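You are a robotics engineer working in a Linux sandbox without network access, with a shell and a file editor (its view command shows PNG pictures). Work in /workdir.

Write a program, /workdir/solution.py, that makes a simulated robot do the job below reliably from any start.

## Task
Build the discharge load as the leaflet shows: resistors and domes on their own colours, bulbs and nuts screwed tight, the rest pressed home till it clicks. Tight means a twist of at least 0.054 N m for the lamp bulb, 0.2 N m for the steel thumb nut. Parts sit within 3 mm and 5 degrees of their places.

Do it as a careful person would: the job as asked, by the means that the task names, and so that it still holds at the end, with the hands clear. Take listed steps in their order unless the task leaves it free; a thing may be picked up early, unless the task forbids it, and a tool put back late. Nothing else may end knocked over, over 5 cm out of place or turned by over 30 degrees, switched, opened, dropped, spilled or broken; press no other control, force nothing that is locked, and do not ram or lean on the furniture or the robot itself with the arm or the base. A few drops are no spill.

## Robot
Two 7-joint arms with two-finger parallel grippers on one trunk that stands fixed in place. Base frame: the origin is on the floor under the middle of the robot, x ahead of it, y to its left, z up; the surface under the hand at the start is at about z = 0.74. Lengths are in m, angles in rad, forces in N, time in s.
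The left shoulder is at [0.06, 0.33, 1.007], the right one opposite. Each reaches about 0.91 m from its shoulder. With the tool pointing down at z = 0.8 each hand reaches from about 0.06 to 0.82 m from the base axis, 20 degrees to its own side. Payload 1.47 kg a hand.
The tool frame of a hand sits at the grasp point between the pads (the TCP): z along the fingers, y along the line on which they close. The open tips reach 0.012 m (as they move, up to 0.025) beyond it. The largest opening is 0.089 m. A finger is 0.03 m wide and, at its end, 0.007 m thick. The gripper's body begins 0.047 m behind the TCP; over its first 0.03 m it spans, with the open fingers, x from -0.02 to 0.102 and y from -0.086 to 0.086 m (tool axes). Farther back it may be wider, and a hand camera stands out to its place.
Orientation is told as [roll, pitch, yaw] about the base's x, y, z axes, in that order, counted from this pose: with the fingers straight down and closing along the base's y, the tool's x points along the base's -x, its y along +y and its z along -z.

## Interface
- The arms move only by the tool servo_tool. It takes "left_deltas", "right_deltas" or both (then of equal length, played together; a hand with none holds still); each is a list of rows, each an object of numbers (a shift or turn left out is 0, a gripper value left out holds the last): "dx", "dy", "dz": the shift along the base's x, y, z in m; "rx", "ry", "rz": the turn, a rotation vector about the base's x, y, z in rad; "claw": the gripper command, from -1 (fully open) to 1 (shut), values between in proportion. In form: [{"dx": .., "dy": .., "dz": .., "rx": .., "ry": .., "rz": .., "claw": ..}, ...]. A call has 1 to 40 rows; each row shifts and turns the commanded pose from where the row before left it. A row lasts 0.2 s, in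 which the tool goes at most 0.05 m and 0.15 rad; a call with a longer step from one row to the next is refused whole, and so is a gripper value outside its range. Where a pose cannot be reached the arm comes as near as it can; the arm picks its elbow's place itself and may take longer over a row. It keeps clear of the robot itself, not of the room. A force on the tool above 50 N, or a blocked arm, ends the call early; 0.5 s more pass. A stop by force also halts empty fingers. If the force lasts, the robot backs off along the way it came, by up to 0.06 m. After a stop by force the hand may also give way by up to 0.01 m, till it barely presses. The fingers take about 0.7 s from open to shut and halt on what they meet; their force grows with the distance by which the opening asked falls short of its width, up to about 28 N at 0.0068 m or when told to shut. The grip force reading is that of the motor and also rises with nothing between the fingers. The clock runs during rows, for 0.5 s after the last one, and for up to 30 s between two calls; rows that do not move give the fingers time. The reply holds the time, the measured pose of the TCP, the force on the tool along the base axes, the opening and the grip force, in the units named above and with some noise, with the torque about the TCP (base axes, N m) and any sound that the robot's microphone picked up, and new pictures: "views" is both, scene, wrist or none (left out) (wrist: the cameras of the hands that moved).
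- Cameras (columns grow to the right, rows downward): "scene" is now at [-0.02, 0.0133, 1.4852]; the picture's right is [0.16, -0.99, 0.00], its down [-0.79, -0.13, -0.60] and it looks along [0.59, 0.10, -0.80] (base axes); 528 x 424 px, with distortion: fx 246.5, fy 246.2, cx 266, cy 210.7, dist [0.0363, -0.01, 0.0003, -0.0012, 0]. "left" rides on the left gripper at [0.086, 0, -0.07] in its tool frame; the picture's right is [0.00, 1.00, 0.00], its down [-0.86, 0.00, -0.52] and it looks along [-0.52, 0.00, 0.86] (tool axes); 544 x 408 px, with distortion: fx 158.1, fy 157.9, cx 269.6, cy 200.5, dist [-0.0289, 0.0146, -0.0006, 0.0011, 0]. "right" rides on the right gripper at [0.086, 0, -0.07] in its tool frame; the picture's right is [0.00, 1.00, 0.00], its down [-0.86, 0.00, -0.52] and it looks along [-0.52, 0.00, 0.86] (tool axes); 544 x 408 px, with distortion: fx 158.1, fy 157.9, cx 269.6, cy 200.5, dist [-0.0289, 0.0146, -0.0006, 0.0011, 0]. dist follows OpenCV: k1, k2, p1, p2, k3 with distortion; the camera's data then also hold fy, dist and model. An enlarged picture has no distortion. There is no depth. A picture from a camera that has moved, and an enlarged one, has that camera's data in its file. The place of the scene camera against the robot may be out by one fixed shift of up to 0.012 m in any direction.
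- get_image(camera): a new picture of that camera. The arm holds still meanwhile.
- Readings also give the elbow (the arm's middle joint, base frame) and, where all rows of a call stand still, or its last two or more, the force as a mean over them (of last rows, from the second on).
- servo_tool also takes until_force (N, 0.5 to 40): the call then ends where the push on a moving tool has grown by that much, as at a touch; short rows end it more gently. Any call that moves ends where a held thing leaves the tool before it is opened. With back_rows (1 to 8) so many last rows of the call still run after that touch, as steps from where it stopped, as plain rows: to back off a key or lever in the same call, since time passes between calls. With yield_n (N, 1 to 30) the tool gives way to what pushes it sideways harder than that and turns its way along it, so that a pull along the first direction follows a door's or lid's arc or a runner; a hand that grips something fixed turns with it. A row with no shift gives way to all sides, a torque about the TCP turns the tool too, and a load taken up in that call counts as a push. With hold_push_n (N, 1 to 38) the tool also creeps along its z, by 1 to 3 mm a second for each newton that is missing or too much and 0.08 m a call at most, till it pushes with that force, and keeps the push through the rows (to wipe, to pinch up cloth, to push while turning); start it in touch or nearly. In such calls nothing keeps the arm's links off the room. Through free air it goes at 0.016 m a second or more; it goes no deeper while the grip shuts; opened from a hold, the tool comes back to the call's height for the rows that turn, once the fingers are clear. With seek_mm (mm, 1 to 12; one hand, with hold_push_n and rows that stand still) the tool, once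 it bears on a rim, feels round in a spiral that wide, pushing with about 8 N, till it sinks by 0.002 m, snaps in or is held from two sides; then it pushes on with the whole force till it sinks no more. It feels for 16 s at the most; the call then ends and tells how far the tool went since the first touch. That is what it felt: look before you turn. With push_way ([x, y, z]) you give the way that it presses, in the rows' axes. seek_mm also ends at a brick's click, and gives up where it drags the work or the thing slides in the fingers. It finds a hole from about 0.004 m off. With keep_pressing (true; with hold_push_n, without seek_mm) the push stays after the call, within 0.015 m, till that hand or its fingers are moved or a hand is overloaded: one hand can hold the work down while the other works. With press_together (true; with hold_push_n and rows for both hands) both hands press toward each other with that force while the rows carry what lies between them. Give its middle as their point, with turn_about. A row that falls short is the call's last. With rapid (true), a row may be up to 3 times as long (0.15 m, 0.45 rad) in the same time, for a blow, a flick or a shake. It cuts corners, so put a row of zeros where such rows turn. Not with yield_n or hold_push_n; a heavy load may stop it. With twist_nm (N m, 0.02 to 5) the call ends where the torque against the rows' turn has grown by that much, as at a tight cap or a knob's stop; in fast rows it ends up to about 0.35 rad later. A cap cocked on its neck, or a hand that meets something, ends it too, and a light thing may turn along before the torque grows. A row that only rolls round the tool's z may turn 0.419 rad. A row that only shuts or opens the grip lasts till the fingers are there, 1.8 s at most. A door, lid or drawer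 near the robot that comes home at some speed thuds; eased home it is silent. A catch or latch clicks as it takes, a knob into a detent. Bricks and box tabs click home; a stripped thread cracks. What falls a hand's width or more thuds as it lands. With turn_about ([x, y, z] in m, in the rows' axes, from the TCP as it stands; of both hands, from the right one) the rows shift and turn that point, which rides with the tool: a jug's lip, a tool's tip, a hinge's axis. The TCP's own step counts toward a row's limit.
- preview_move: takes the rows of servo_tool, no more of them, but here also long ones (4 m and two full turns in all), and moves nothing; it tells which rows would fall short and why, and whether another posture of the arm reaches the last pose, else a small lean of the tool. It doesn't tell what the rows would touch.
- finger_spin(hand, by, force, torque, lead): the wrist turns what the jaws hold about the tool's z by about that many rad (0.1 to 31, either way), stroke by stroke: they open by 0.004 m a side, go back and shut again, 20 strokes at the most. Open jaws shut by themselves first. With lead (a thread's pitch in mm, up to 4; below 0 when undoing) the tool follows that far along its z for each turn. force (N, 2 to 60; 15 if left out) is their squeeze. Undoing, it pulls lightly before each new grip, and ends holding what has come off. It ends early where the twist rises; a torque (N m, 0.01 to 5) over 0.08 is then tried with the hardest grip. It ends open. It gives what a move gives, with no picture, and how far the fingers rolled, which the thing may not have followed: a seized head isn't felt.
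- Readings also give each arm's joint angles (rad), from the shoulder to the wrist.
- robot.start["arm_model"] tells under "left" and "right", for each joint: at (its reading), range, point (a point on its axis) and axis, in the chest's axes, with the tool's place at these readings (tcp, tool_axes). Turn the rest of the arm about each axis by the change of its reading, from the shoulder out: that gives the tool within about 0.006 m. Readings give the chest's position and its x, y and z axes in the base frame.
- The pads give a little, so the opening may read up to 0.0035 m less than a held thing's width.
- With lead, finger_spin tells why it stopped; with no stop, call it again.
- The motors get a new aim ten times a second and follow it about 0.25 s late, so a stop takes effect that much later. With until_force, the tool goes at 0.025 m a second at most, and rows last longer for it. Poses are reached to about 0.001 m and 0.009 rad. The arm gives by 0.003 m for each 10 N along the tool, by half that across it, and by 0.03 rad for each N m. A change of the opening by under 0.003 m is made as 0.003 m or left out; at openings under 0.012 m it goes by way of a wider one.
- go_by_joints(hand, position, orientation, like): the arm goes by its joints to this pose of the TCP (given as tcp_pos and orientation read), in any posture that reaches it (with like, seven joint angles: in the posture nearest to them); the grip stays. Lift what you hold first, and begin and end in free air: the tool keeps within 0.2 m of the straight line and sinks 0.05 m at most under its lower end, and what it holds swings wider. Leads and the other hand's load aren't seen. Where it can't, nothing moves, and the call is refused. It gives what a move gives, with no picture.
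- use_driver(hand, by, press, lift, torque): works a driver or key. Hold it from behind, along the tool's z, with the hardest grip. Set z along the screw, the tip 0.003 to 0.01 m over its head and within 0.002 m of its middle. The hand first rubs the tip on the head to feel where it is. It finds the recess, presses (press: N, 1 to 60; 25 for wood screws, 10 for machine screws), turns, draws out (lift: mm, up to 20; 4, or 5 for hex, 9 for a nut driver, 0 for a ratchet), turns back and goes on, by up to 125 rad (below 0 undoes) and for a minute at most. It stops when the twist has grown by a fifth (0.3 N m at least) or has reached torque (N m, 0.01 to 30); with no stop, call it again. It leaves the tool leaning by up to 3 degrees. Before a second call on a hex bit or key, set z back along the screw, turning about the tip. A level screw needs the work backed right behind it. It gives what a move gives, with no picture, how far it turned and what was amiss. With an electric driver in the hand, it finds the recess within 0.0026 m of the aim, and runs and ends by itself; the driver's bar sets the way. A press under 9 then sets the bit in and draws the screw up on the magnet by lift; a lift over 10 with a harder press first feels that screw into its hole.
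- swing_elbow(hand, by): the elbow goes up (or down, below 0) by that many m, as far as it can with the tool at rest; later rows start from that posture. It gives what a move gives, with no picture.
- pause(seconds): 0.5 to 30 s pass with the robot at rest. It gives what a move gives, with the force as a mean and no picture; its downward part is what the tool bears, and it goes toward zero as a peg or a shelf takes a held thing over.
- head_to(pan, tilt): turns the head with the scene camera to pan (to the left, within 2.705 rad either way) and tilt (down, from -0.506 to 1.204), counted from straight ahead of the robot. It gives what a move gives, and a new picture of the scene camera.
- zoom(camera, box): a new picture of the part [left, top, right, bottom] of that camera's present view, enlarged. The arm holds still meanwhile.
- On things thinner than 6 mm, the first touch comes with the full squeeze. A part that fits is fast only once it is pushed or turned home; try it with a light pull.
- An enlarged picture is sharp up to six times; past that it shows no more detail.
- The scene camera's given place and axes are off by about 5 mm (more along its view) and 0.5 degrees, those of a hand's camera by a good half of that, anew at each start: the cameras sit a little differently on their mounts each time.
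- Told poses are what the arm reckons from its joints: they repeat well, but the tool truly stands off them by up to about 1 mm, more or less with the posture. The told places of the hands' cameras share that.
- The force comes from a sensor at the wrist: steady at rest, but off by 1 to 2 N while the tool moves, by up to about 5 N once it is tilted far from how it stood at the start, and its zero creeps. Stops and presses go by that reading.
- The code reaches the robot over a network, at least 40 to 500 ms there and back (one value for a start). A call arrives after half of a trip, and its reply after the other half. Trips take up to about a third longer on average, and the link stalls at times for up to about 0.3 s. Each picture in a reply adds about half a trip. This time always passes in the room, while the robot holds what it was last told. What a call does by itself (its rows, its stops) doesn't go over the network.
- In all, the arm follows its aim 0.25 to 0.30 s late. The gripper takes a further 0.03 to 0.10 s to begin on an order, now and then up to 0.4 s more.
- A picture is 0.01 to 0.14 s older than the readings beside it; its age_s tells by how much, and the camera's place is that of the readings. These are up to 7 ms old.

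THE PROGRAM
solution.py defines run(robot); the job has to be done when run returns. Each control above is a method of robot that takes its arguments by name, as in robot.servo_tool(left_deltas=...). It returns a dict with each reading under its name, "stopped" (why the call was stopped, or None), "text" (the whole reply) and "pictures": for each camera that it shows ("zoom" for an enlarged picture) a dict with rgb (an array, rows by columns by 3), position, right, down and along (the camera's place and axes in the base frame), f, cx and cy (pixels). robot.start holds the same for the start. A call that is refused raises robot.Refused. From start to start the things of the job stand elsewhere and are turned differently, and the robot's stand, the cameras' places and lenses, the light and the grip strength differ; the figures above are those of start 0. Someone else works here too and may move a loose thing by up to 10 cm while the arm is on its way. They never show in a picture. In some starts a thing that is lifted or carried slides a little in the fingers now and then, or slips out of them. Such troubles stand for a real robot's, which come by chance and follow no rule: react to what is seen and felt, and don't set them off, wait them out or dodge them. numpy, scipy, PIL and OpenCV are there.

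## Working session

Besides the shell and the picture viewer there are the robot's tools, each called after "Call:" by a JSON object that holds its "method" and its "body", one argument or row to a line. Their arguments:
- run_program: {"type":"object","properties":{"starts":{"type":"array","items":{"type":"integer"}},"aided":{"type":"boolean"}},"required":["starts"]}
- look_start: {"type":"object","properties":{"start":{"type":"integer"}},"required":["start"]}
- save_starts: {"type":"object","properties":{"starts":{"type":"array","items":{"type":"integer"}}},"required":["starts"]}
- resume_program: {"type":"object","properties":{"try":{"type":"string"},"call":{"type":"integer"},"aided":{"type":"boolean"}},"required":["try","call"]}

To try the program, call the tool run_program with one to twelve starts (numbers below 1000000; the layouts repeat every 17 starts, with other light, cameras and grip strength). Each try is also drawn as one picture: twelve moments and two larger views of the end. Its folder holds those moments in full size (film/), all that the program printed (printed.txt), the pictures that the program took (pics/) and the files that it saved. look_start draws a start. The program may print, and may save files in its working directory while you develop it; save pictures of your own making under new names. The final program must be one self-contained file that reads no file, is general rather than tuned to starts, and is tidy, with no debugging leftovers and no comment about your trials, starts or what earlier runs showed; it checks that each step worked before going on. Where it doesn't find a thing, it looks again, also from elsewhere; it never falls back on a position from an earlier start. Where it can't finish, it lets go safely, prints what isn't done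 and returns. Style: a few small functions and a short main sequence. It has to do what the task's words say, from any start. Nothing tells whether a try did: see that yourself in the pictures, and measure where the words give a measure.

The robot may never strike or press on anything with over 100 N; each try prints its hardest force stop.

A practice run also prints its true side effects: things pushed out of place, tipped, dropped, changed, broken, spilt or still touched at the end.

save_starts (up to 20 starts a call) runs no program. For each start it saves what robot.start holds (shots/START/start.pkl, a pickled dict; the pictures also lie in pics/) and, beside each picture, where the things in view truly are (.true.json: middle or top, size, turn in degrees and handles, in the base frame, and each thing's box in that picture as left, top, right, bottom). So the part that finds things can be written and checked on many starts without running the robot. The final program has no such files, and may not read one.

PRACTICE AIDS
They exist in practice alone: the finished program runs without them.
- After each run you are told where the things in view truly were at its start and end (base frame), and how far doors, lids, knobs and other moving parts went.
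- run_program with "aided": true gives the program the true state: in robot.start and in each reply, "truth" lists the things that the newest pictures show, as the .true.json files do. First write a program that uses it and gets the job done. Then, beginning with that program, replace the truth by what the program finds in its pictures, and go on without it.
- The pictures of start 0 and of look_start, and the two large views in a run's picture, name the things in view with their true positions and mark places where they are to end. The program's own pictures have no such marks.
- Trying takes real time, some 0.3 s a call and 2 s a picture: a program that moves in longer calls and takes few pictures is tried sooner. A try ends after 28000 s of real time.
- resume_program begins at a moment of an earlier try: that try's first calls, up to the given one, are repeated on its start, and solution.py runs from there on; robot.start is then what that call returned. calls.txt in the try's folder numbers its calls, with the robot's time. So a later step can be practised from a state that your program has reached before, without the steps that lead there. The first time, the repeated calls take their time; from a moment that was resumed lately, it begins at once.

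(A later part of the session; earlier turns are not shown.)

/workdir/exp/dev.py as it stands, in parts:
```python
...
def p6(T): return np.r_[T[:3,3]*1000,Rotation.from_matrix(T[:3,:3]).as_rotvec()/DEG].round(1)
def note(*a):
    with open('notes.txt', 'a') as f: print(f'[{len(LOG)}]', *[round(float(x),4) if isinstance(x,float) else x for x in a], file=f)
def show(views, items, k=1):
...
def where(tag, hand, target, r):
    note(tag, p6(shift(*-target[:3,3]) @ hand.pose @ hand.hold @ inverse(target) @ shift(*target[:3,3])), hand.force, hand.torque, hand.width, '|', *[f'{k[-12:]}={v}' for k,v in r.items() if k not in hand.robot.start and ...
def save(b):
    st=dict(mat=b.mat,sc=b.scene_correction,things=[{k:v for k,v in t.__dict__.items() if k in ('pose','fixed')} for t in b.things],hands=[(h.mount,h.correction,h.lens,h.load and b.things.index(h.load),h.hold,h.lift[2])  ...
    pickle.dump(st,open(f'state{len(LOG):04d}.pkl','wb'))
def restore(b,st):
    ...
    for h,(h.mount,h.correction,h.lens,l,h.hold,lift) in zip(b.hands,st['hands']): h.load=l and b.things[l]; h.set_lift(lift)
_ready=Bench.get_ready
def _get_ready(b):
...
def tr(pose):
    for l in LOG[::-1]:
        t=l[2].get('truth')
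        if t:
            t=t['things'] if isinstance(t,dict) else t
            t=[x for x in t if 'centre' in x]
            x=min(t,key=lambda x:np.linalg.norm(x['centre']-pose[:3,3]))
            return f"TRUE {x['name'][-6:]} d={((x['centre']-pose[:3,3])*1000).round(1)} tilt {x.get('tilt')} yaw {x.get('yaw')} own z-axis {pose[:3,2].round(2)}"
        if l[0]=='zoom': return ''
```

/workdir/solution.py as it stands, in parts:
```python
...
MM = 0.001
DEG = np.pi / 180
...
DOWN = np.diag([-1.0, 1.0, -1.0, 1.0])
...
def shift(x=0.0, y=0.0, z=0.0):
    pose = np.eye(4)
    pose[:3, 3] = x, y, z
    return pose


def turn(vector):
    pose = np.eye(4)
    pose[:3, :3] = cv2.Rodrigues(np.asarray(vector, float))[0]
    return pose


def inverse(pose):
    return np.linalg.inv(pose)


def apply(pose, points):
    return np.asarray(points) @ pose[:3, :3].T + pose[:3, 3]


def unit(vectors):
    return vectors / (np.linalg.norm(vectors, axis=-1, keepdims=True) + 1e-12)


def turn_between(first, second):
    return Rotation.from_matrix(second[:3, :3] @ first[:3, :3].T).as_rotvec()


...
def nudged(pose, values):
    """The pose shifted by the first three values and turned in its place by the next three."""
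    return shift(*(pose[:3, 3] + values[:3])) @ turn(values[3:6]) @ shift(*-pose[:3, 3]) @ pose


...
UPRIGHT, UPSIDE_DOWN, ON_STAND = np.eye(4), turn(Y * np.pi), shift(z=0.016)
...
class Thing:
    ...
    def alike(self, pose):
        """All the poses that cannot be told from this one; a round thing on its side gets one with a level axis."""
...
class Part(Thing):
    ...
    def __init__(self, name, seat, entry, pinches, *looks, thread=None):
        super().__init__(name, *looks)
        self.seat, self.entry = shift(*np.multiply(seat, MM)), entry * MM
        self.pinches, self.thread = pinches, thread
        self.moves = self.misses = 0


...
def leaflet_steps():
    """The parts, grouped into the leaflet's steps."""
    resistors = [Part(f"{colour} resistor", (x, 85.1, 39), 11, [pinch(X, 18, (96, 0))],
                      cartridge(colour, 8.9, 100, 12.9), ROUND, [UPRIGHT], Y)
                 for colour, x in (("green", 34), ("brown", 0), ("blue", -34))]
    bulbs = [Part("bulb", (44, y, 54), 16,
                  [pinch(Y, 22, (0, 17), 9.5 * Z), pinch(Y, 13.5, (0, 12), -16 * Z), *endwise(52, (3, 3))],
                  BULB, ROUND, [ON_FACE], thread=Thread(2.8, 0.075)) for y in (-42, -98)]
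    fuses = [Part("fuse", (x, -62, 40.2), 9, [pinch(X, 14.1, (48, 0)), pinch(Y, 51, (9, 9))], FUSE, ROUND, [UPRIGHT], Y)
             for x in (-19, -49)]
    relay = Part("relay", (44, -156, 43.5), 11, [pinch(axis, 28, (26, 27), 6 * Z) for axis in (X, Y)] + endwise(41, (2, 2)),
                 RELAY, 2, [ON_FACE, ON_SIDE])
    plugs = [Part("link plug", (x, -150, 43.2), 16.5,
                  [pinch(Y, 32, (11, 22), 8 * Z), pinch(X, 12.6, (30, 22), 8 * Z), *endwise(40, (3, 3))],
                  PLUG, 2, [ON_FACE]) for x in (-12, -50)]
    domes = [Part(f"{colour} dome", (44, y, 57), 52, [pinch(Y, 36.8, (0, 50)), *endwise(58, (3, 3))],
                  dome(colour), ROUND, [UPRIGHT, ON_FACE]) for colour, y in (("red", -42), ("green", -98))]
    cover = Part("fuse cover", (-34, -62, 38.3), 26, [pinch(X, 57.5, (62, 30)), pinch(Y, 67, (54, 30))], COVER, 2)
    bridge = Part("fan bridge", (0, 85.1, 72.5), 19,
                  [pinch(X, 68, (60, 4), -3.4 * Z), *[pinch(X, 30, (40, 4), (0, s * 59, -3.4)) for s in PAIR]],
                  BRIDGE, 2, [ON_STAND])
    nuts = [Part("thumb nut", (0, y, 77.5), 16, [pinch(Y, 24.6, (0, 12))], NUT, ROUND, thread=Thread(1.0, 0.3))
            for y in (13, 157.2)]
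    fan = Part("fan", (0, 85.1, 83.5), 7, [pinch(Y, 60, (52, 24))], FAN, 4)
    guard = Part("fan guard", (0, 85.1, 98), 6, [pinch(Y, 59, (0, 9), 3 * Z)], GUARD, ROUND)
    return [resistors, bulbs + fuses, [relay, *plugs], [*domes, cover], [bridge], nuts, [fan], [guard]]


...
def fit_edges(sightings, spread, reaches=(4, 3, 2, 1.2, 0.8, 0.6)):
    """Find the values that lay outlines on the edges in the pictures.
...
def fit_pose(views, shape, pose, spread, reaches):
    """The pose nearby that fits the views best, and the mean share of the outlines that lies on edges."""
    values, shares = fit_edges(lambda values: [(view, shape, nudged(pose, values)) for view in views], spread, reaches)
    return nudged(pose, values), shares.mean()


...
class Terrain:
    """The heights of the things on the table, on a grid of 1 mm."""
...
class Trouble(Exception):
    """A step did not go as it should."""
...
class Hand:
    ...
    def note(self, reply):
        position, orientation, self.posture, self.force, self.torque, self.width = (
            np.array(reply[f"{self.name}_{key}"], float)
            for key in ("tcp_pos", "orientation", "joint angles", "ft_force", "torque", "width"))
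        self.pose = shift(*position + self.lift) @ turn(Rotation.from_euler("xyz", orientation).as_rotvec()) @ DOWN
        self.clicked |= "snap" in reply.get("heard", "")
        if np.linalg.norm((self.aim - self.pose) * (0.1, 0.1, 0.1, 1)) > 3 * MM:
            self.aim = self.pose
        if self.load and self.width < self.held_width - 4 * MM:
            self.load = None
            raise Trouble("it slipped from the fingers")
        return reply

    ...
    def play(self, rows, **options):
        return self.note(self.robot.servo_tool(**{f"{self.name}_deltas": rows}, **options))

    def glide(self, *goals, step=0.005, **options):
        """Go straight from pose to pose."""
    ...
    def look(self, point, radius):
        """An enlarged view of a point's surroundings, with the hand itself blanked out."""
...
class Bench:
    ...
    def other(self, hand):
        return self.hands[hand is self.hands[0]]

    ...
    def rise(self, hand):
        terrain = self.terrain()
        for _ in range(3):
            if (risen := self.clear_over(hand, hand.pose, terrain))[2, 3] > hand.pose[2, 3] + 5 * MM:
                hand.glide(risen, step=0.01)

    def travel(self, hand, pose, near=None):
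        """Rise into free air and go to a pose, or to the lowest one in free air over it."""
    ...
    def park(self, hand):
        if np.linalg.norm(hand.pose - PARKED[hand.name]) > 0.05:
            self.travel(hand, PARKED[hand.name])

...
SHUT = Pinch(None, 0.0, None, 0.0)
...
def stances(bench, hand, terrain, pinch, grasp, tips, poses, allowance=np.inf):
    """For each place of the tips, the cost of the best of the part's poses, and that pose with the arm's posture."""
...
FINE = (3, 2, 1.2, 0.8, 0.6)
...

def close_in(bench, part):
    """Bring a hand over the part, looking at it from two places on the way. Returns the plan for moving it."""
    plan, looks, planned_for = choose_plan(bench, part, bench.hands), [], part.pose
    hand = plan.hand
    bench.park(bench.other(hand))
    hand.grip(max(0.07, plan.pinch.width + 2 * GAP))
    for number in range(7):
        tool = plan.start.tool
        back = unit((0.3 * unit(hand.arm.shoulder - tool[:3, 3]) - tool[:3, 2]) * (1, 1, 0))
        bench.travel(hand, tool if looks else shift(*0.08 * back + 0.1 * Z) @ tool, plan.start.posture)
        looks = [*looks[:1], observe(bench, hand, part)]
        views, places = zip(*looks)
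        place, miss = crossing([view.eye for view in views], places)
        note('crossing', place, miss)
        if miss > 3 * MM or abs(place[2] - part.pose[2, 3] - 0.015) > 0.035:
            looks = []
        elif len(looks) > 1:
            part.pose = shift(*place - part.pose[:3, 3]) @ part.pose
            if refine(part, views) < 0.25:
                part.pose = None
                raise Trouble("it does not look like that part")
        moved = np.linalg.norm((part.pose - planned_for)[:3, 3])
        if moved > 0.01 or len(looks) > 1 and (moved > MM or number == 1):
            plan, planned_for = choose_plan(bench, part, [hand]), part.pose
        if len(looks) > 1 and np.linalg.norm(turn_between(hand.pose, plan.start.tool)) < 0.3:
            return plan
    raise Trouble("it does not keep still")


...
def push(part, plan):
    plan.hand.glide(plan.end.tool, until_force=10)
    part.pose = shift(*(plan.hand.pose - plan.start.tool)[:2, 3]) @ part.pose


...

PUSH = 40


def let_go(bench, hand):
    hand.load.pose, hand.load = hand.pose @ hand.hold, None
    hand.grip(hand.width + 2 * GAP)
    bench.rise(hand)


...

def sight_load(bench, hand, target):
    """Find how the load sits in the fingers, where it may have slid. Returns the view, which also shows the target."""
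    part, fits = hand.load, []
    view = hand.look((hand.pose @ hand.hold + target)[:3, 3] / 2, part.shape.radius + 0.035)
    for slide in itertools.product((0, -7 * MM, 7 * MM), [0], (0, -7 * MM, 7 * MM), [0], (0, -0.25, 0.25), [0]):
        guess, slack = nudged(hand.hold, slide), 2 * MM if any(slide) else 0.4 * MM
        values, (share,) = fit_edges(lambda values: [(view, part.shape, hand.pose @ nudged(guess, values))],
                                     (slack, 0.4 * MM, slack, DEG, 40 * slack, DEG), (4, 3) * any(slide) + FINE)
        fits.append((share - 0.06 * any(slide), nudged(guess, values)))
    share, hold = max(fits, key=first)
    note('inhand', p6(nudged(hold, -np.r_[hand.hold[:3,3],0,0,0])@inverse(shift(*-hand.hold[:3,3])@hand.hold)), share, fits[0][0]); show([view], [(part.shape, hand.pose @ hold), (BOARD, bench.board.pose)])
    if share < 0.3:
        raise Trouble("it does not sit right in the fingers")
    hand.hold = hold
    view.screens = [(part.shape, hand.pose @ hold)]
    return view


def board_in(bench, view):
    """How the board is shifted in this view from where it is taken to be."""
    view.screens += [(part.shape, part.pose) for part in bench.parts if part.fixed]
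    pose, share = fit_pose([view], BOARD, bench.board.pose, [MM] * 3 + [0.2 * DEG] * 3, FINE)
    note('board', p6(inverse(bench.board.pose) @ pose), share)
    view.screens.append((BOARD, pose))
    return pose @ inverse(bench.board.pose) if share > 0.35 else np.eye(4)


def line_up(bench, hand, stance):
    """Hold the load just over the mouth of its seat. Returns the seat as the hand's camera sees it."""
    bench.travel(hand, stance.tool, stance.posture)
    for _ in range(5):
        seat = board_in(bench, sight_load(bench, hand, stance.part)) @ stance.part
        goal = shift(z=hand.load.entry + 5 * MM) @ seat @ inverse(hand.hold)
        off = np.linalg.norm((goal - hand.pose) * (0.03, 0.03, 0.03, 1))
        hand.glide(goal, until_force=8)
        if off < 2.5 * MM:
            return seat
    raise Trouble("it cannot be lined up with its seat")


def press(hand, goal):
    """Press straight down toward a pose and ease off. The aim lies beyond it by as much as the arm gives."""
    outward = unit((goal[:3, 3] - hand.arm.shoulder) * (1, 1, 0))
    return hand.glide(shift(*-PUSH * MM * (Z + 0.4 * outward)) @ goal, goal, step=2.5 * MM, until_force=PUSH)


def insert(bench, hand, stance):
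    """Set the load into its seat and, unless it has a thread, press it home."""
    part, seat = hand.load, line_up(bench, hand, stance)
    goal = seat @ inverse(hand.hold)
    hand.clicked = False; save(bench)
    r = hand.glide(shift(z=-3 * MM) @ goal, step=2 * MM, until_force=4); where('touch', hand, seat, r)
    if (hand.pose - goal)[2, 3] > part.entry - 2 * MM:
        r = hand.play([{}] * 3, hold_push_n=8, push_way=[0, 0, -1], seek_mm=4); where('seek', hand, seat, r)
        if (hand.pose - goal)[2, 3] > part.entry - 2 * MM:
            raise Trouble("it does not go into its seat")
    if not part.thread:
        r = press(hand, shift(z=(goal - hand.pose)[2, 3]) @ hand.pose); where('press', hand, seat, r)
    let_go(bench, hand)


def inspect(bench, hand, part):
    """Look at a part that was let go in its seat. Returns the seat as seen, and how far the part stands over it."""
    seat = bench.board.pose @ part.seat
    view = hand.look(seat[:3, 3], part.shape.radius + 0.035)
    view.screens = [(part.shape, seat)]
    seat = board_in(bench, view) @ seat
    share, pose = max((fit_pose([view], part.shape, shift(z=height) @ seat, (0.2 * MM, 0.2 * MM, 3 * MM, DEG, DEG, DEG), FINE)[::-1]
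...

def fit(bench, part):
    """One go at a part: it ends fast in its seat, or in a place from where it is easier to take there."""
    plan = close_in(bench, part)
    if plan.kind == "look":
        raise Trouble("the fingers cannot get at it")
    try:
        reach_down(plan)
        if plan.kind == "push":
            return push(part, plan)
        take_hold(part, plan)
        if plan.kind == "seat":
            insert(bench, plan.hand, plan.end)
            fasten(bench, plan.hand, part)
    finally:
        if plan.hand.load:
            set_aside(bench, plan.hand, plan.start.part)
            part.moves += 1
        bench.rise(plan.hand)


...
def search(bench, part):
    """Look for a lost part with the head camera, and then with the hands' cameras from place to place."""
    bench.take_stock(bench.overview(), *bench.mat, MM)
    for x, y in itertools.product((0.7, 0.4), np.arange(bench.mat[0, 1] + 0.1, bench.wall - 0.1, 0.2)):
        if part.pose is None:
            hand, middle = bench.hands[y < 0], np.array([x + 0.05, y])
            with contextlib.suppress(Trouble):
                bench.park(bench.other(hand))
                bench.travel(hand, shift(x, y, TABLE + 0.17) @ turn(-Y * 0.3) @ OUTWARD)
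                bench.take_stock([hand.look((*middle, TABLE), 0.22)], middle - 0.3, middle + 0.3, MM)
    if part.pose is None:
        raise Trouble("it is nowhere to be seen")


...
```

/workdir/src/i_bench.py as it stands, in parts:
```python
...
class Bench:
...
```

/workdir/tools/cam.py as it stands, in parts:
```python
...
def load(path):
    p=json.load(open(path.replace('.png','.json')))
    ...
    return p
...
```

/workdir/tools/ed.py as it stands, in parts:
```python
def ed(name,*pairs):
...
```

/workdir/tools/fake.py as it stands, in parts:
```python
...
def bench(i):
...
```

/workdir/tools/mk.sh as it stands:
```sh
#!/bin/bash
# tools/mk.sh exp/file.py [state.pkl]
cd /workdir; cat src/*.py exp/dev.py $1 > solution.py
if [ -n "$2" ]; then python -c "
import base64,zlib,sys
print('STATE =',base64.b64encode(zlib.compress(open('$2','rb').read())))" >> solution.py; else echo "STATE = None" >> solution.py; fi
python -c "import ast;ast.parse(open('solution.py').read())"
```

View /workdir/tmp/m.png

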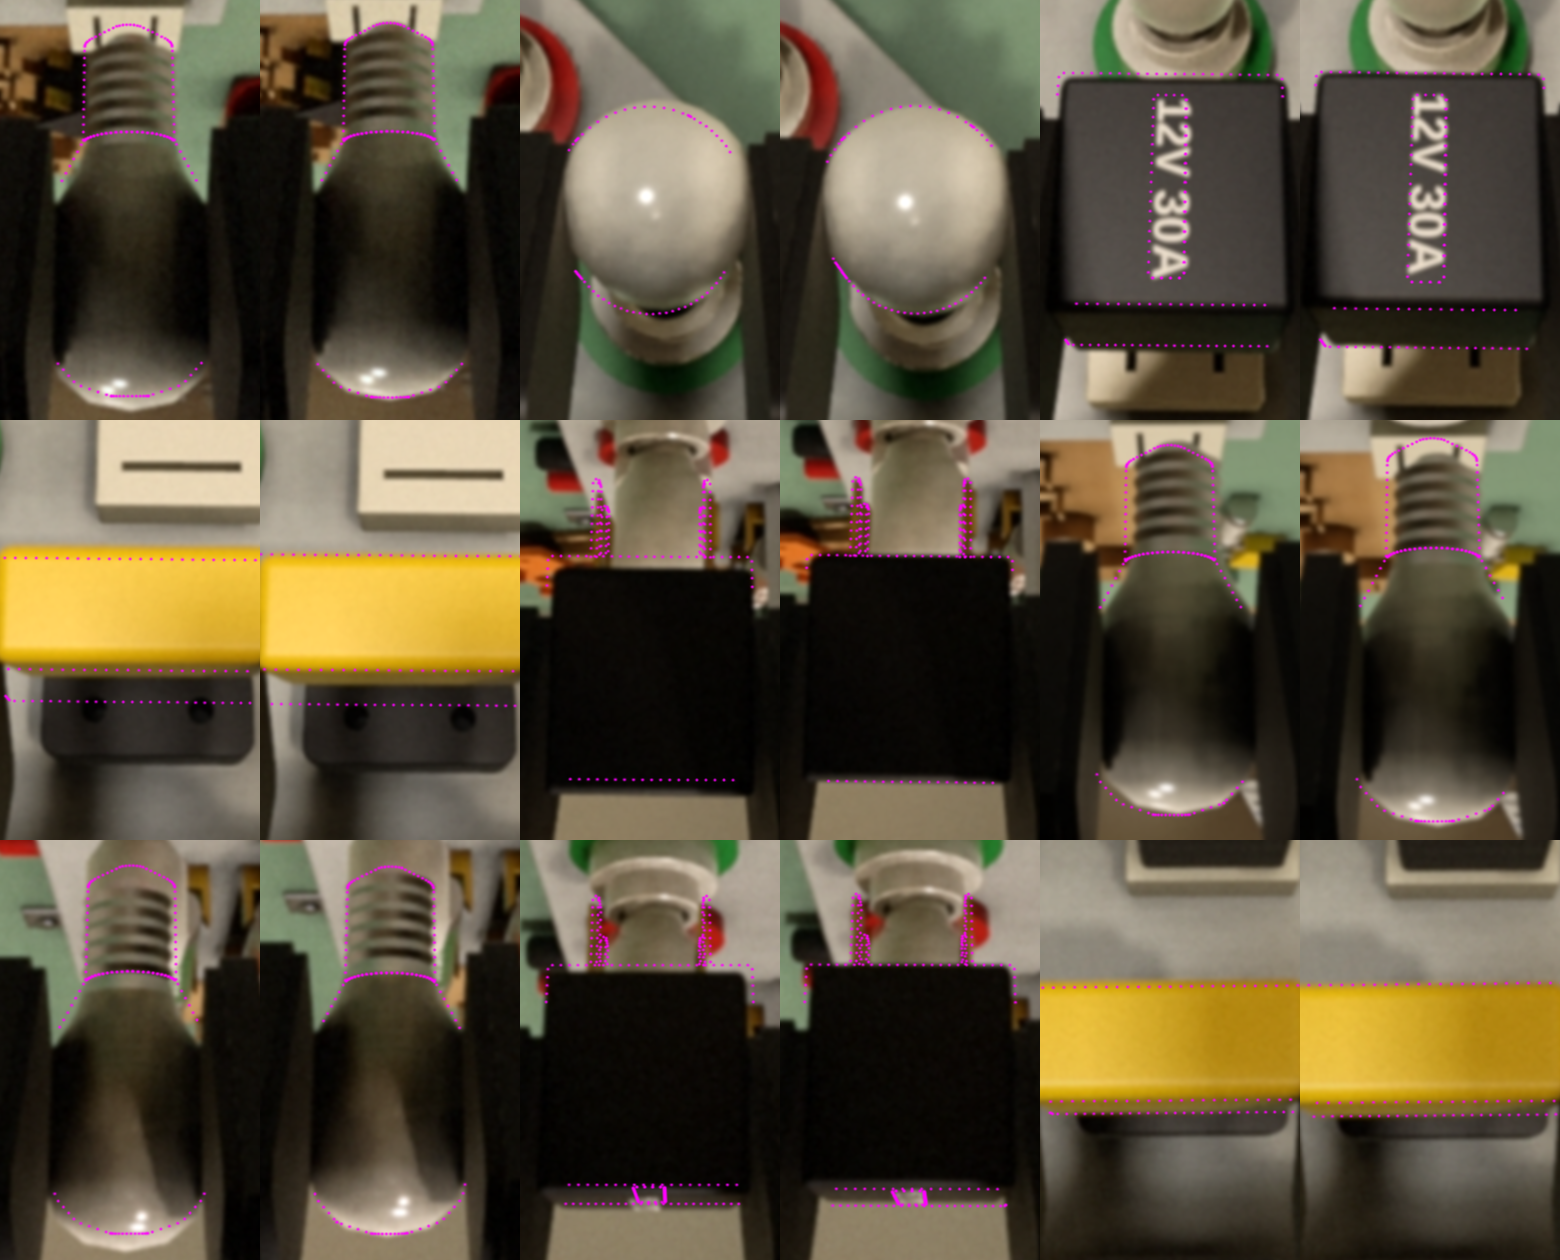

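```bash
cd /workdir && grep "plan" runs/012_start58/notes.txt | tail -22 | cut -c1-120; cat tmp/pl.py tools/fake.py; python - <<'E'
import pickle
s,L=pickle.load(open('runs/012_start58/log.pkl','rb'))
for i in range(452,466): print(i+1,L[i][0],L[i][2].get('right_joint angles'),L[i][2].get('right_tcp_pos'),L[i][2].get('left_tcp_pos'))
for i in range(415,424): print(i+1,L[i][0],[round(x,2) for x in L[i][1].get('like',[])],[round(x,3) for x in L[i][1].get('position',[])],L[i][2].get('right_joint angles'),L[i][2].get('right_tcp_pos'),L[i][2].get('time_s'))
s,L=pickle.load(open('runs/012_start51/log.pkl','rb'))
for i in range(491,502): print(i+1,L[i][0],[round(x,2) for x in L[i][1].get('like',[])],[round(x,3) for x in L[i][1].get('position',[])],L[i][2].get('right_tcp_pos'),L[i][2].get('time_s'),L[i][2].get('right_width'))
E
```

```text
[287] plan fuse seat 3.2 r w51+3.0 tilt 0/0 skew -0.00 hold [ 8.  0. 21.]
[304] plan bulb seat 4.3 r w22+3.0 tilt -45/45 skew 0.00 hold [ 1. -0. 27.]
[311] plan bulb seat 4.3 r w22+3.0 tilt -45/45 skew 0.00 hold [ 1.  0. 27.]
[316] plan bulb seat 4.3 r w22+3.0 tilt 53/-37 skew -0.00 hold [-2.  0. 26.]
[354] plan relay seat 3.2 r w28+3.0 tilt 46/-45 skew -0.00 hold [ 4. -0. 30.]
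[367] plan relay seat 3.1 r w28+3.0 tilt 52/-37 skew -0.01 hold [ 4. -0. 31.]
[399] plan link plug seat 4.1 r w32+3.0 tilt -44/45 skew 0.01 hold [-2. -0. 35.]
[412] plan link plug seat 4.6 r w32+3.0 tilt -45/45 skew 0.01 hold [ 2. -0. 33.]
[436] plan link plug aside 0.9 r w32+3.0 tilt 2/2 skew 0.02 hold [-8. -0. 22.]
[449] plan link plug aside 0.9 r w32+3.0 tilt -0/-0 skew 0.00 hold [-8.  0. 22.]
[459] plan link plug seat 4.6 r w32+3.0 tilt -45/45 skew 0.00 hold [-2.  0. 35.]
[460] plan link plug seat 4.6 r w32+3.0 tilt -45/45 skew 0.00 hold [-2.  0. 35.]
[461] plan link plug seat 4.6 r w32+3.0 tilt -45/45 skew 0.00 hold [-2.  0. 35.]
[462] plan link plug seat 4.6 r w32+3.0 tilt -45/45 skew 0.00 hold [-2.  0. 35.]
[463] plan link plug push 5.6 r w0+0.0 tilt 0/0 skew 0.00 hold [-18.  -0.  21.] stroke [-35.1 -19.    0. ]
[474] plan link plug push 5.6 r w0+0.0 tilt 0/0 skew 0.00 hold [-18.  -0.  21.] stroke [-35.2 -19.    0. ]
[478] plan link plug push 5.7 r w0+0.0 tilt 0/0 skew 0.00 hold [-18.   0.  21.] stroke [-35.   19.4   0. ]
[484] plan link plug push 5.6 r w0+0.0 tilt 0/0 skew 0.00 hold [-18.   0.  21.] stroke [ 14.1 -37.5   0. ]
[489] plan link plug push 5.6 r w0+0.0 tilt 0/0 skew 0.00 hold [  0. -10.  21.] stroke [-31.7  24.3   0. ]
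[493] plan link plug push 5.6 r w0+0.0 tilt 0/0 skew 0.00 hold [  0. -10.  21.] stroke [-31.7  24.3   0. ]
[499] plan link plug push 5.6 r w0+0.0 tilt 0/0 skew 0.00 hold [-18.   0.  21.] stroke [-37.7  13.3   0. ]
[504] plan link plug push 5.5 r w0+0.0 tilt 0/0 skew 0.00 hold [-18.   0.  21.] stroke [-37.9  13.1   0. ]
exec(open('/workdir/tools/fake.py').read())
for i in map(int,sys.argv[1:]):
    b=bench(i); out=[]; t0=time.time(); n=0
    for part in b.parts:
        t=time.time(); seat=b.board.pose@part.seat
        try: p=choose_plan(b,part,b.hands)
        except Trouble: p=NO_PLAN
        n+=p.kind!='seat'
        if p.cost>6: print(i,part.name,part.pose[:3,3],desc(p),f'{time.time()-t:.0f}s',flush=True)
        part.pose=seat
    print(i,'total',round(time.time()-t0),'indirect',n)
exec(open('/workdir/tools/lib.py').read())
import json
class R:
    def __init__(s,i): s.start=pickle.load(open(f'/workdir/shots/{i}/start.pkl','rb'))
    def get_image(s,camera): return s.start
def truth(i): return json.load(open(f'/workdir/shots/{i%17}/pics/000_scene.true.json'))['things']
def match(th,tr):
    w=th.name.split(); c=[np.array(t['centre']) for t in tr if t['name'].endswith(w[-1]) and w[0] in t['name']]
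    return min(c,key=lambda c:np.linalg.norm(c[:2]-th.pose[:2,3])) if c and th.pose is not None else None
def bench(i):
    b=Bench(R(i)); b.mat,poses=pickle.load(open(f'/workdir/tmp/lay{i}.pkl','rb')); tr=truth(i)
    for t,p in zip(b.things,poses): t.pose=p
    P=[(t.pose[:2,3],match(t,tr)[:2]) for t in b.parts if match(t,tr) is not None and 'bridge' not in t.name]
    A=np.linalg.lstsq(np.array([[*a,1] for a,_ in P]),np.array([c for _,c in P]),rcond=None)[0]
    for t in b.things:
        if t.pose is None: continue
        t.pose=t.levelled(t.pose); m=match(t,tr)
        t.pose[:2,3]=np.r_[t.pose[:2,3],1]@A
        if m is not None and np.linalg.norm(m[:2]-t.pose[:2,3])<0.04: t.pose[:3,3]=m
    b.mat[1,1]=(np.r_[0.55,b.mat[1,1],1]@A)[1]
    for h in b.hands: h.pose=PARKED[h.name]
    for h in b.hands*2: h.posture=b.posture_for(h,h.pose,b.terrain())[1]
    return b
453 servo_tool [-0.012, 0.74, -0.047, 1.428, 0.037, 0.976, 0.187] [0.6985, -0.3601, 0.8127] [0.2999, 0.33, 1.2507]
454 go_by_joints [-0.003, 0.559, 0.0, 1.422, -0.07, 0.983, -0.304] [0.7232, -0.3432, 0.9328] [0.3, 0.3299, 1.2507]
455 go_by_joints [0.147, 0.37, 0.192, 1.754, -0.152, 0.853, -1.295] [0.6369, -0.1505, 0.92] [0.2999, 0.3301, 1.2506]
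456 go_by_joints [0.347, 0.281, 0.436, 2.239, -0.192, 0.658, -2.218] [0.3913, -0.0, 0.8031] [0.2999, 0.3301, 1.2507]
457 servo_tool [0.374, 0.37, 0.401, 2.241, -0.264, 0.576, -2.168] [0.3922, 0.0008, 0.7685] [0.3, 0.33, 1.2507]
458 servo_tool [0.37, 0.368, 0.403, 2.244, -0.262, 0.574, -2.169] [0.3923, -0.0001, 0.7685] [0.3, 0.33, 1.2507]
459 servo_tool [0.33, 0.258, 0.454, 2.238, -0.18, 0.679, -2.231] [0.3923, -0.0011, 0.8128] [0.3, 0.33, 1.2506]
460 servo_tool [0.33, 0.26, 0.454, 2.238, -0.18, 0.679, -2.229] [0.3922, -0.0011, 0.8125] [0.3, 0.33, 1.2507]
461 servo_tool [0.33, 0.26, 0.454, 2.238, -0.18, 0.679, -2.229] [0.3922, -0.0011, 0.8125] [0.3, 0.33, 1.2507]
462 servo_tool [0.33, 0.26, 0.454, 2.238, -0.18, 0.679, -2.229] [0.3922, -0.0011, 0.8125] [0.3, 0.33, 1.2507]
463 servo_tool [0.33, 0.26, 0.454, 2.238, -0.18, 0.679, -2.229] [0.3922, -0.0011, 0.8125] [0.3, 0.33, 1.2507]
464 servo_tool [0.33, 0.26, 0.454, 2.238, -0.18, 0.679, -2.229] [0.3922, -0.0011, 0.8125] [0.3, 0.33, 1.2507]
465 go_by_joints [0.206, -0.019, 0.513, 2.368, 0.01, 0.785, 0.719] [0.3775, -0.0521, 0.8679] [0.2999, 0.3299, 1.2507]
466 pause [0.206, -0.017, 0.513, 2.368, 0.01, 0.787, 0.717] [0.3776, -0.0519, 0.8679] [0.3, 0.3299, 1.2506]
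416 servo_tool [] [] [0.349, 0.353, 0.265, 2.176, -0.602, 1.323, -0.356] [0.4023, -0.2259, 0.8071] 907.6
417 go_by_joints [0.37, 0.27, 0.15, 2.03, -0.28, 1.03, -0.44] [0.488, -0.133, 0.854] [0.368, 0.276, 0.159, 2.021, -0.283, 1.04, -0.443] [0.488, -0.1324, 0.8533] 909.1
418 go_by_joints [0.56, 0.29, 0.02, 2.05, 0.51, 0.29, -0.58] [0.58, 0.008, 0.909] [0.538, 0.295, 0.042, 2.053, 0.485, 0.284, -0.567] [0.58, 0.0088, 0.909] 911.3
419 go_by_joints [0.79, 0.41, -0.05, 2.24, 1.33, -0.5, -0.7] [0.566, -0.112, 0.857] None None None
420 go_by_joints [0.79, 0.41, -0.05, 2.24, 1.33, -0.5, -0.7] [0.566, -0.112, 0.857] None None None
421 go_by_joints [0.64, 0.33, 0.0, 2.12, 0.82, -0.02, -0.62] [0.592, -0.006, 0.895] [0.644, 0.333, -0.003, 2.122, 0.808, -0.017, -0.604] [0.5923, -0.0057, 0.8958] 914.3
422 go_by_joints [0.72, 0.37, -0.03, 2.19, 1.1, -0.29, -0.66] [0.588, -0.054, 0.875] [0.742, 0.374, -0.047, 2.182, 1.11, -0.278, -0.667] [0.588, -0.0537, 0.875] 915.8
423 go_by_joints [0.79, 0.41, -0.05, 2.24, 1.33, -0.5, -0.7] [0.566, -0.112, 0.857] [0.799, 0.408, -0.058, 2.225, 1.365, -0.496, -0.737] [0.5666, -0.1122, 0.858] 917.1
424 pause [] [] [0.798, 0.408, -0.058, 2.227, 1.36, -0.496, -0.731] [0.5666, -0.112, 0.8582] 918.5
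492 servo_tool [] [] [0.646, -0.0355, 0.816] 1028.2 0.028
493 servo_tool [] [] [0.6457, -0.0349, 0.8544] 1030.1 0.028
494 go_by_joints [0.47, 0.4, -0.13, 1.81, 0.78, 0.55, 1.44] [0.664, -0.068, 0.931] [0.6639, -0.0685, 0.9307] 1031.7 0.028
495 go_by_joints [0.91, 0.36, -0.23, 2.11, 1.07, -0.03, 0.92] [0.581, -0.002, 0.887] [0.5814, -0.0031, 0.8864] 1033.4 0.028
496 go_by_joints [1.37, 0.33, -0.34, 2.41, 1.37, -0.62, 0.39] [0.472, -0.046, 0.884] None None None
497 go_by_joints [0.89, 0.3, -0.22, 2.1, 1.07, -0.06, 0.94] [0.594, -0.002, 0.932] [0.5947, -0.0028, 0.9316] 1035.0 0.028
498 go_by_joints [1.25, 0.42, -0.18, 2.33, 1.5, -0.56, 0.21] [0.453, -0.029, 0.834] None None None
499 go_by_joints [1.09, 0.38, -0.18, 2.24, 1.28, -0.34, 0.54] [0.512, 0.0, 0.856] [0.5119, -0.0001, 0.8553] 1036.8 0.028
500 go_by_joints [1.26, 0.46, -0.17, 2.35, 1.47, -0.56, 0.2] [0.444, -0.033, 0.815] [0.4435, -0.0334, 0.8141] 1038.2 0.028
501 go_by_joints [1.44, 0.54, -0.15, 2.47, 1.68, -0.8, -0.16] [0.377, -0.094, 0.804] [0.388, -0.0818, 0.8026] 1039.7 0.0
502 go_by_joints [1.16, 0.38, -0.12, 2.35, 1.39, -0.41, -0.09] [0.447, -0.007, 0.82] [0.4469, -0.0067, 0.8198] 1041.3 0.0
```

```bash
cd /workdir && cat tools/ed.py && python - <<'E'
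import sys; sys.path.insert(0,'tools')
from ed import ed
ed('l_fit', ('def sight_load','def board_in'), '''def sight_load(bench, hand, as_grasped, target):
    """Find how the load sits in the fingers, where it may have slid. Returns the view, which also shows the target."""
    part, fits = hand.load, []
    view = hand.look((hand.pose @ hand.hold + target)[:3, 3] / 2, part.shape.radius + 0.035)
    for slide in itertools.product((0, -3 * MM, 3 * MM), [0], (0, -3 * MM, 3 * MM), [0], (0, -4 * DEG, 4 * DEG), [0]):
        values, (share,) = fit_edges(lambda values: [(view, part.shape, hand.pose @ nudged(as_grasped, slide + values))],
                                     LIKELY_SLIDE / 3, FINE)
        fits.append((share - 0.02 * np.sum(((slide + values) / LIKELY_SLIDE) ** 2), share, slide + values))
    _, share, slide = max(fits, key=first)
    hand.hold = nudged(as_grasped, slide)
    note('inhand', np.r_[slide[:3]/MM,slide[3:]/DEG].round(1), share, fits[0][1], tr(hand.pose @ hand.hold)); show([view], [(part.shape, hand.pose @ hand.hold)])
    if share < 0.25:
        raise Trouble("it does not sit right in the fingers")
    view.screens = [(part.shape, hand.pose @ hand.hold)]
    return view


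''', 'PUSH = 40\n', 'LIKELY_SLIDE = np.array([2 * MM, MM, 2 * MM, 2 * DEG, 3 * DEG, 2 * DEG])\n',
('def line_up','def fit('), '''def line_up(bench, hand, stance):
    """Hold the load just over the mouth of its seat. Returns the seat as the hand's camera sees it."""
    as_grasped = hand.hold
    bench.travel(hand, stance.tool, stance.posture)
    for _ in range(5):
        seat = board_in(bench, sight_load(bench, hand, as_grasped, stance.part)) @ stance.part
        goal = shift(z=hand.load.entry + 5 * MM) @ seat @ inverse(hand.hold)
        off = np.linalg.norm((goal - hand.pose) * (0.03, 0.03, 0.03, 1))
        hand.glide(goal, until_force=8)
        if off < 4 * MM:
            return seat
    raise Trouble("it cannot be lined up with its seat")


def press(hand, depth, force):
    """Go straight down by this much and press on with the force. The aim slants the way in which the arm gives."""
    home, give = shift(z=-depth) @ hand.pose, MM * (Z + 0.4 * unit((hand.pose[:3, 3] - hand.arm.shoulder) * (1, 1, 0)))
    r = hand.glide(home, shift(*-(force + 4) * give) @ home, step=2.5 * MM, until_force=force)
    if not r["stopped"]:
        note('EASE', hand.force)
        hand.glide(shift(*0.75 * hand.force[2] * give) @ hand.aim)
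    return r


def insert(bench, hand, stance):
    """Set the load into its seat, feeling for the way in if it bears on the rim, and let go."""
    part, seat = hand.load, line_up(bench, hand, stance)
    goal = seat @ inverse(hand.hold)
    hand.clicked = False; save(bench)
    r = hand.glide(shift(z=-3 * MM) @ goal, step=2 * MM, until_force=4); where('touch', hand, seat, r)
    if (hand.pose - goal)[2, 3] > part.entry - 2 * MM:
        felt = hand.play([{}] * 3, hold_push_n=8, push_way=[0, 0, -1], seek_mm=4); where('seek', hand, seat, felt)
        if "sank" not in str(felt["stopped"]) and not hand.clicked or np.linalg.norm((hand.pose - goal)[:2, 3]) > 6 * MM:
            raise Trouble("it does not go into its seat")
    if not part.thread:
        r = press(hand, (hand.pose - goal)[2, 3], 20); where('press', hand, seat, r)
    let_go(bench, hand)
    part.placed_by = hand


def inspect(bench, hand, part):
    """Look at a part that was let go in its seat. Returns the seat as seen, and how far the part stands over it."""
    seat = bench.board.pose @ part.seat
    hand.grip(max(hand.width, 0.06))
    view = hand.look(seat[:3, 3], part.shape.radius + 0.035)
    view.screens = [(part.shape, seat)]
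    seat = board_in(bench, view) @ seat
    share, pose = max((fit_pose([view], part.shape, shift(z=height) @ seat, (0.2 * MM, 0.2 * MM, 3 * MM, DEG, DEG, DEG), FINE)[::-1]
                       for height in np.arange(0, part.entry, 4 * MM)), key=first)
    note('inspect', p6(inverse(seat) @ pose), share, tr(pose)); show([view], [(part.shape, pose)])
    part.pose = pose
    if share < 0.3 and not hand.clicked:
        part.placed_by = None
        raise Trouble("it is not in its seat")
    return seat, (pose - seat)[2, 3]


def stand_over(bench, hand, part, opening, height):
    """Bring the hand over the part in its seat. Returns the stance with the finger tips at this height on the part."""
    grasp = shift(z=height) @ turn(turn_between(UPRIGHT, part.pinches[0].frame)) @ DOWN
    _, (stance,) = stances(bench, hand, Terrain([]), SHUT._replace(width=opening), grasp, np.zeros((1, 3)),
                           part.alike(bench.board.pose @ part.seat))
    if not stance:
        raise Trouble("the hand cannot get at it from above")
    bench.park(bench.other(hand))
    bench.travel(hand, stance.tool, stance.posture)
    return stance


def screw_tight(hand, thread):
    """Turn what is between the fingers until it stops at the torque and a fresh grip turns it no further."""
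    for _ in range(10):
        reply = hand.note(hand.robot.finger_spin(hand=hand.name, by=31, torque=thread.torque, lead=thread.pitch)); note('spin', hand.pose[:3,3], reply["fingers rolled"], reply['strokes'])
        if reply["stopped"] and reply["fingers rolled"] < 1:
            return "rose to the torque" in reply["stopped"]
    return False


def fasten(bench, part):
    """Screw a part in its seat tight, or press it home with the finger tips, until it is seen to be fully down."""
    hand, grip = part.placed_by, part.pinches[0]
    if part.thread:
        opening, height = grip.width + 0.014, apply(grip.frame, grip.patch)[:, 2].min() + 2.5 * MM
    else:
        opening, height = max(0, grip.width - 0.018), part.shape.corners[:, 2].max()
    stance, fast = stand_over(bench, hand, part, opening, height), False
    for tries in range(4):
        seat, proud = inspect(bench, hand, part); save(bench)
        if proud < 2 * MM and (fast or tries > 1 and not part.thread):
            part.pose, part.fixed = bench.board.pose @ part.seat, True
            return
        if tries < 3:
            touch = shift(*(seat - stance.part)[:3, 3] + proud * Z) @ stance.tool
            hand.grip(opening); hand.hold = inverse(stance.tool) @ stance.part
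            r = hand.glide(shift(z=0.02) @ touch, touch, until_force=5); where('above', hand, seat, r)
            if part.thread:
                fast = screw_tight(hand, part.thread)
            else:
                r = press(hand, proud + (hand.pose - touch)[2, 3], 40); where('top press', hand, seat, r)
                fast = hand.clicked
            bench.rise(hand)
    part.placed_by = None
    raise Trouble("it does not go home")


''', '''    """One go at a part: it ends fast in its seat, or''','''    """One go at a loose part: it ends in its seat, or''','''            fasten(bench, plan.hand, part)
''','', '            return push(part, plan)','            part.misses = 0\n            return push(part, plan)')
ed('m_job','bench.hands[y < 0]','bench.hands[int(y < 0)]','''                fit(bench, part)
''','''                if not part.placed_by:
                    fit(bench, part)
                if part.placed_by:
                    fasten(bench, part)
''')
ed('d_things','self.moves = self.misses = 0','self.moves = self.misses = 0\n        self.placed_by = None','(44, -156, 43.5), 11,','(44, -156, 43.5), 12,','(44, y, 54), 16,','(44, y, 54), 15,')
ed('h_hand','''self.clicked |= "snap" in reply.get("heard", "")''','''self.clicked = "snap" in reply.get("heard", "") or self.clicked and "pop" not in reply.get("heard", "")''')
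ed('k_pick','def close_in','''def stand_off(bench, plan):
    """Bring the hand to a place above and beside its grasp: behind it, if the arm can get there."""
    hand, tool = plan.hand, plan.start.tool
    back = unit((0.3 * unit(hand.arm.shoulder - tool[:3, 3]) - tool[:3, 2]) * (1, 1, 0))
    for height, veer in itertools.product((0.1, 0.05), (0, 60, -60, 120, -120, 180)):
        with contextlib.suppress(Trouble):
            return bench.travel(hand, shift(*apply(turn(Z * veer * DEG), 0.08 * back) + height * Z) @ tool, plan.start.posture)
    raise Trouble("the hand cannot get a good look at it")


def close_in''',('        tool = plan.start.tool\n        back','        looks = [*looks'),'''        if looks:
            bench.travel(hand, plan.start.tool, plan.start.posture)
        else:
            stand_off(bench, plan)
''')
E
sed -i 's/own z-axis {pose\[:3,2\].round(2)}/own {angle(pose[:3,2],Z)\/DEG:.0f}/' exp/dev.py
tools/mk.sh exp/full.py; grep -n "def close_in" -A16 solution.py
```

```text
def ed(name,*pairs):
    import glob
    f=glob.glob(f'/workdir/src/*{name}*.py')[0] if '/' not in name else name; s=open(f).read()
    for a,b in zip(pairs[::2],pairs[1::2]):
        if isinstance(a,tuple):
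            i=s.index(a[0]); j=s.index(a[1],i) if a[1] else len(s); s=s[:i]+b+s[j:]
        else:
            assert s.count(a)==1,(s.count(a),a); s=s.replace(a,b)
    open(f,'w').write(s)
1300:def close_in(bench, part):
1301-    """Bring a hand over the part, looking at it from two places on the way. Returns the plan for moving it."""
1302-    plan, looks, planned_for = choose_plan(bench, part, bench.hands), [], part.pose
1303-    hand = plan.hand
1304-    bench.park(bench.other(hand))
1305-    hand.grip(max(0.07, plan.pinch.width + 2 * GAP))
1306-    for number in range(7):
1307-        if looks:
1308-            bench.travel(hand, plan.start.tool, plan.start.posture)
1309-        else:
1310-            stand_off(bench, plan)
1311-        looks = [*looks[:1], observe(bench, hand, part)]
1312-        views, places = zip(*looks)
1313-        place, miss = crossing([view.eye for view in views], places)
1314-        note('crossing', place, miss)
1315-        if miss > 3 * MM or abs(place[2] - part.pose[2, 3] - 0.015) > 0.035:
1316-            looks = []
```

```bash
cd /workdir && python - <<'E'
import sys; sys.path.insert(0,'tools')
from ed import ed
ed('exp/dev.py',"    pickle.dump(st,","    st['placed']=[p.placed_by and p.placed_by.name for p in b.parts]\n    pickle.dump(st,","_ready=Bench.get_ready","    for p,n in zip(b.parts,st.get('placed',[])): p.placed_by=n and b.hands[n=='right']\n_ready=Bench.get_ready")
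E
printf '\ndef hook(b): b.steps=b.steps[2:]\n' > exp/late.py; tools/mk.sh exp/late.py
cat > tools/n.sh <<'E'
#!/bin/bash
cut -c1-${W:-170} /workdir/runs/$1*/notes.txt | grep -v "^\[[0-9]*\] \(board\|at grasp\|crossing\|width\|lookal\|aligned${2:+\\|$2}\)" | sed 's/  */ /g'
E
chmod +x tools/n.sh
```

```text
(no output)
```

Call:
{"method": "run_program", "body": {
  "starts": [51,58],
  "aided": true
}}

```text
start 51: the program ran to its end; ended at 647 s after 386 calls; force stops 1, the hardest at 50 N; side effects: none; picture: runs/015_start51/film.png
truly, at the start (base frame, m): fan bridge middle [0.705, 0.384, 0.761], turned -73.0 degrees; green power resistor middle [0.469, 0.224, 0.749], turned 99.0 degrees; brown power resistor middle [0.422, 0.37, 0.749], turned 23.0 degrees; blue power resistor middle [0.431, 0.445, 0.749], turned 170.0 degrees; cooling fan middle [0.539, 0.605, 0.752], turned -41.0 degrees; fan guard middle [0.678, 0.549, 0.748], turned 71.0 degrees; cartridge fuse middle [0.46, 0.029, 0.747], turned -170.0 degrees; lamp bulb middle [0.406, -0.041, 0.751], turned -87.0 degrees; red lamp dome middle [0.709, -0.192, 0.758], turned -90.0 degrees; link plug middle [0.329, -0.008, 0.746], turned -34.0 degrees; steel thumb nut middle [0.746, -0.063, 0.746], turned -144.0 degrees; cartridge fuse middle [0.488, -0.06, 0.747], turned 38.0 degrees; lamp bulb middle [0.891, -0.185, 0.751], turned -157.0 degrees; green lamp dome middle [0.452, -0.313, 0.758], turned -88.0 degrees; link plug middle [0.424, -0.138, 0.746], turned 75.0 degrees; steel thumb nut middle [0.623, -0.36, 0.746], turned -1.0 degrees
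truly, at the end (base frame, m): fan bridge middle [0.705, 0.384, 0.761], turned -73.0 degrees; green power resistor middle [0.469, 0.224, 0.749], turned 99.0 degrees; brown power resistor middle [0.422, 0.37, 0.749], turned 23.0 degrees; blue power resistor middle [0.431, 0.445, 0.749], turned 170.0 degrees; cooling fan middle [0.539, 0.605, 0.752], turned -41.0 degrees; fan guard middle [0.678, 0.549, 0.748], turned 71.0 degrees; cartridge fuse middle [0.46, 0.029, 0.747], turned -170.0 degrees; lamp bulb middle [0.406, -0.041, 0.751], turned -87.0 degrees; red lamp dome middle [0.709, -0.192, 0.758], turned -90.0 degrees; link plug middle [0.553, -0.013, 0.783], turned 90.0 degrees; steel thumb nut middle [0.746, -0.063, 0.746], turned -144.0 degrees; cartridge fuse middle [0.488, -0.06, 0.747], turned 38.0 degrees; lamp bulb middle [0.891, -0.185, 0.751], turned -157.0 degrees; green lamp dome middle [0.452, -0.313, 0.758], turned -88.0 degrees; link plug middle [0.35, 0.061, 0.746], turned -120.0 degrees; steel thumb nut middle [0.623, -0.36, 0.746], turned -1.0 degrees
Stopped (link plug: the right arm has no free way). Not fitted: green resistor, brown resistor, blue resistor, bulb, bulb, fuse, fuse, link plug, red dome, green dome, fuse cover, fan bridge, thumb nut, thumb nut, fan, fan guard

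start 58: the program ran to its end; ended at 609 s after 368 calls; force stops 1, the hardest at 50 N; side effects: none; picture: runs/015_start58/film.png
truly, at the start (base frame, m): fan bridge middle [0.811, 0.34, 0.761], turned -58.0 degrees; green power resistor middle [0.464, 0.031, 0.749], turned -100.0 degrees; brown power resistor middle [0.435, 0.198, 0.749], turned 57.0 degrees; blue power resistor middle [0.454, 0.487, 0.749], turned -74.0 degrees; cooling fan middle [0.679, 0.561, 0.752], turned 41.0 degrees; fan guard middle [0.551, 0.439, 0.748], turned 145.0 degrees; cartridge fuse middle [0.56, -0.433, 0.747], turned 121.0 degrees; lamp bulb middle [0.658, -0.317, 0.751], turned 11.0 degrees; red lamp dome middle [0.421, -0.324, 0.758], turned 123.0 degrees; link plug middle [0.69, -0.359, 0.746], turned 75.0 degrees; steel thumb nut middle [0.725, 0.054, 0.746], turned 153.0 degrees; cartridge fuse middle [0.68, -0.301, 0.747], turned 85.0 degrees; lamp bulb middle [0.425, -0.124, 0.751], turned -106.0 degrees; green lamp dome middle [0.351, -0.11, 0.758], turned 143.0 degrees; link plug middle [0.399, -0.247, 0.746], turned 167.0 degrees; steel thumb nut middle [0.679, -0.414, 0.746], turned 79.0 degrees
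truly, at the end (base frame, m): fan bridge middle [0.811, 0.34, 0.761], turned -58.0 degrees; green power resistor middle [0.464, 0.031, 0.749], turned -100.0 degrees; brown power resistor middle [0.435, 0.198, 0.749], turned 57.0 degrees; blue power resistor middle [0.454, 0.487, 0.749], turned -74.0 degrees; cooling fan middle [0.679, 0.561, 0.752], turned 41.0 degrees; fan guard middle [0.551, 0.439, 0.748], turned 145.0 degrees; cartridge fuse middle [0.56, -0.433, 0.747], turned 121.0 degrees; lamp bulb middle [0.658, -0.317, 0.751], turned 11.0 degrees; red lamp dome middle [0.421, -0.324, 0.758], turned 123.0 degrees; link plug middle [0.565, -0.113, 0.792], turned 90.0 degrees; steel thumb nut middle [0.725, 0.054, 0.746], turned 153.0 degrees; cartridge fuse middle [0.68, -0.301, 0.747], turned 85.0 degrees; lamp bulb middle [0.425, -0.124, 0.751], turned -106.0 degrees; green lamp dome middle [0.351, -0.11, 0.758], turned 143.0 degrees; link plug middle [0.591, -0.113, 0.783], turned 90.0 degrees; steel thumb nut middle [0.679, -0.414, 0.746], turned 79.0 degrees
Stopped (link plug: it is no longer where it was). Not fitted: green resistor, brown resistor, blue resistor, bulb, bulb, fuse, fuse, link plug, red dome, green dome, fuse cover, fan bridge, thumb nut, thumb nut, fan, fan guard
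```

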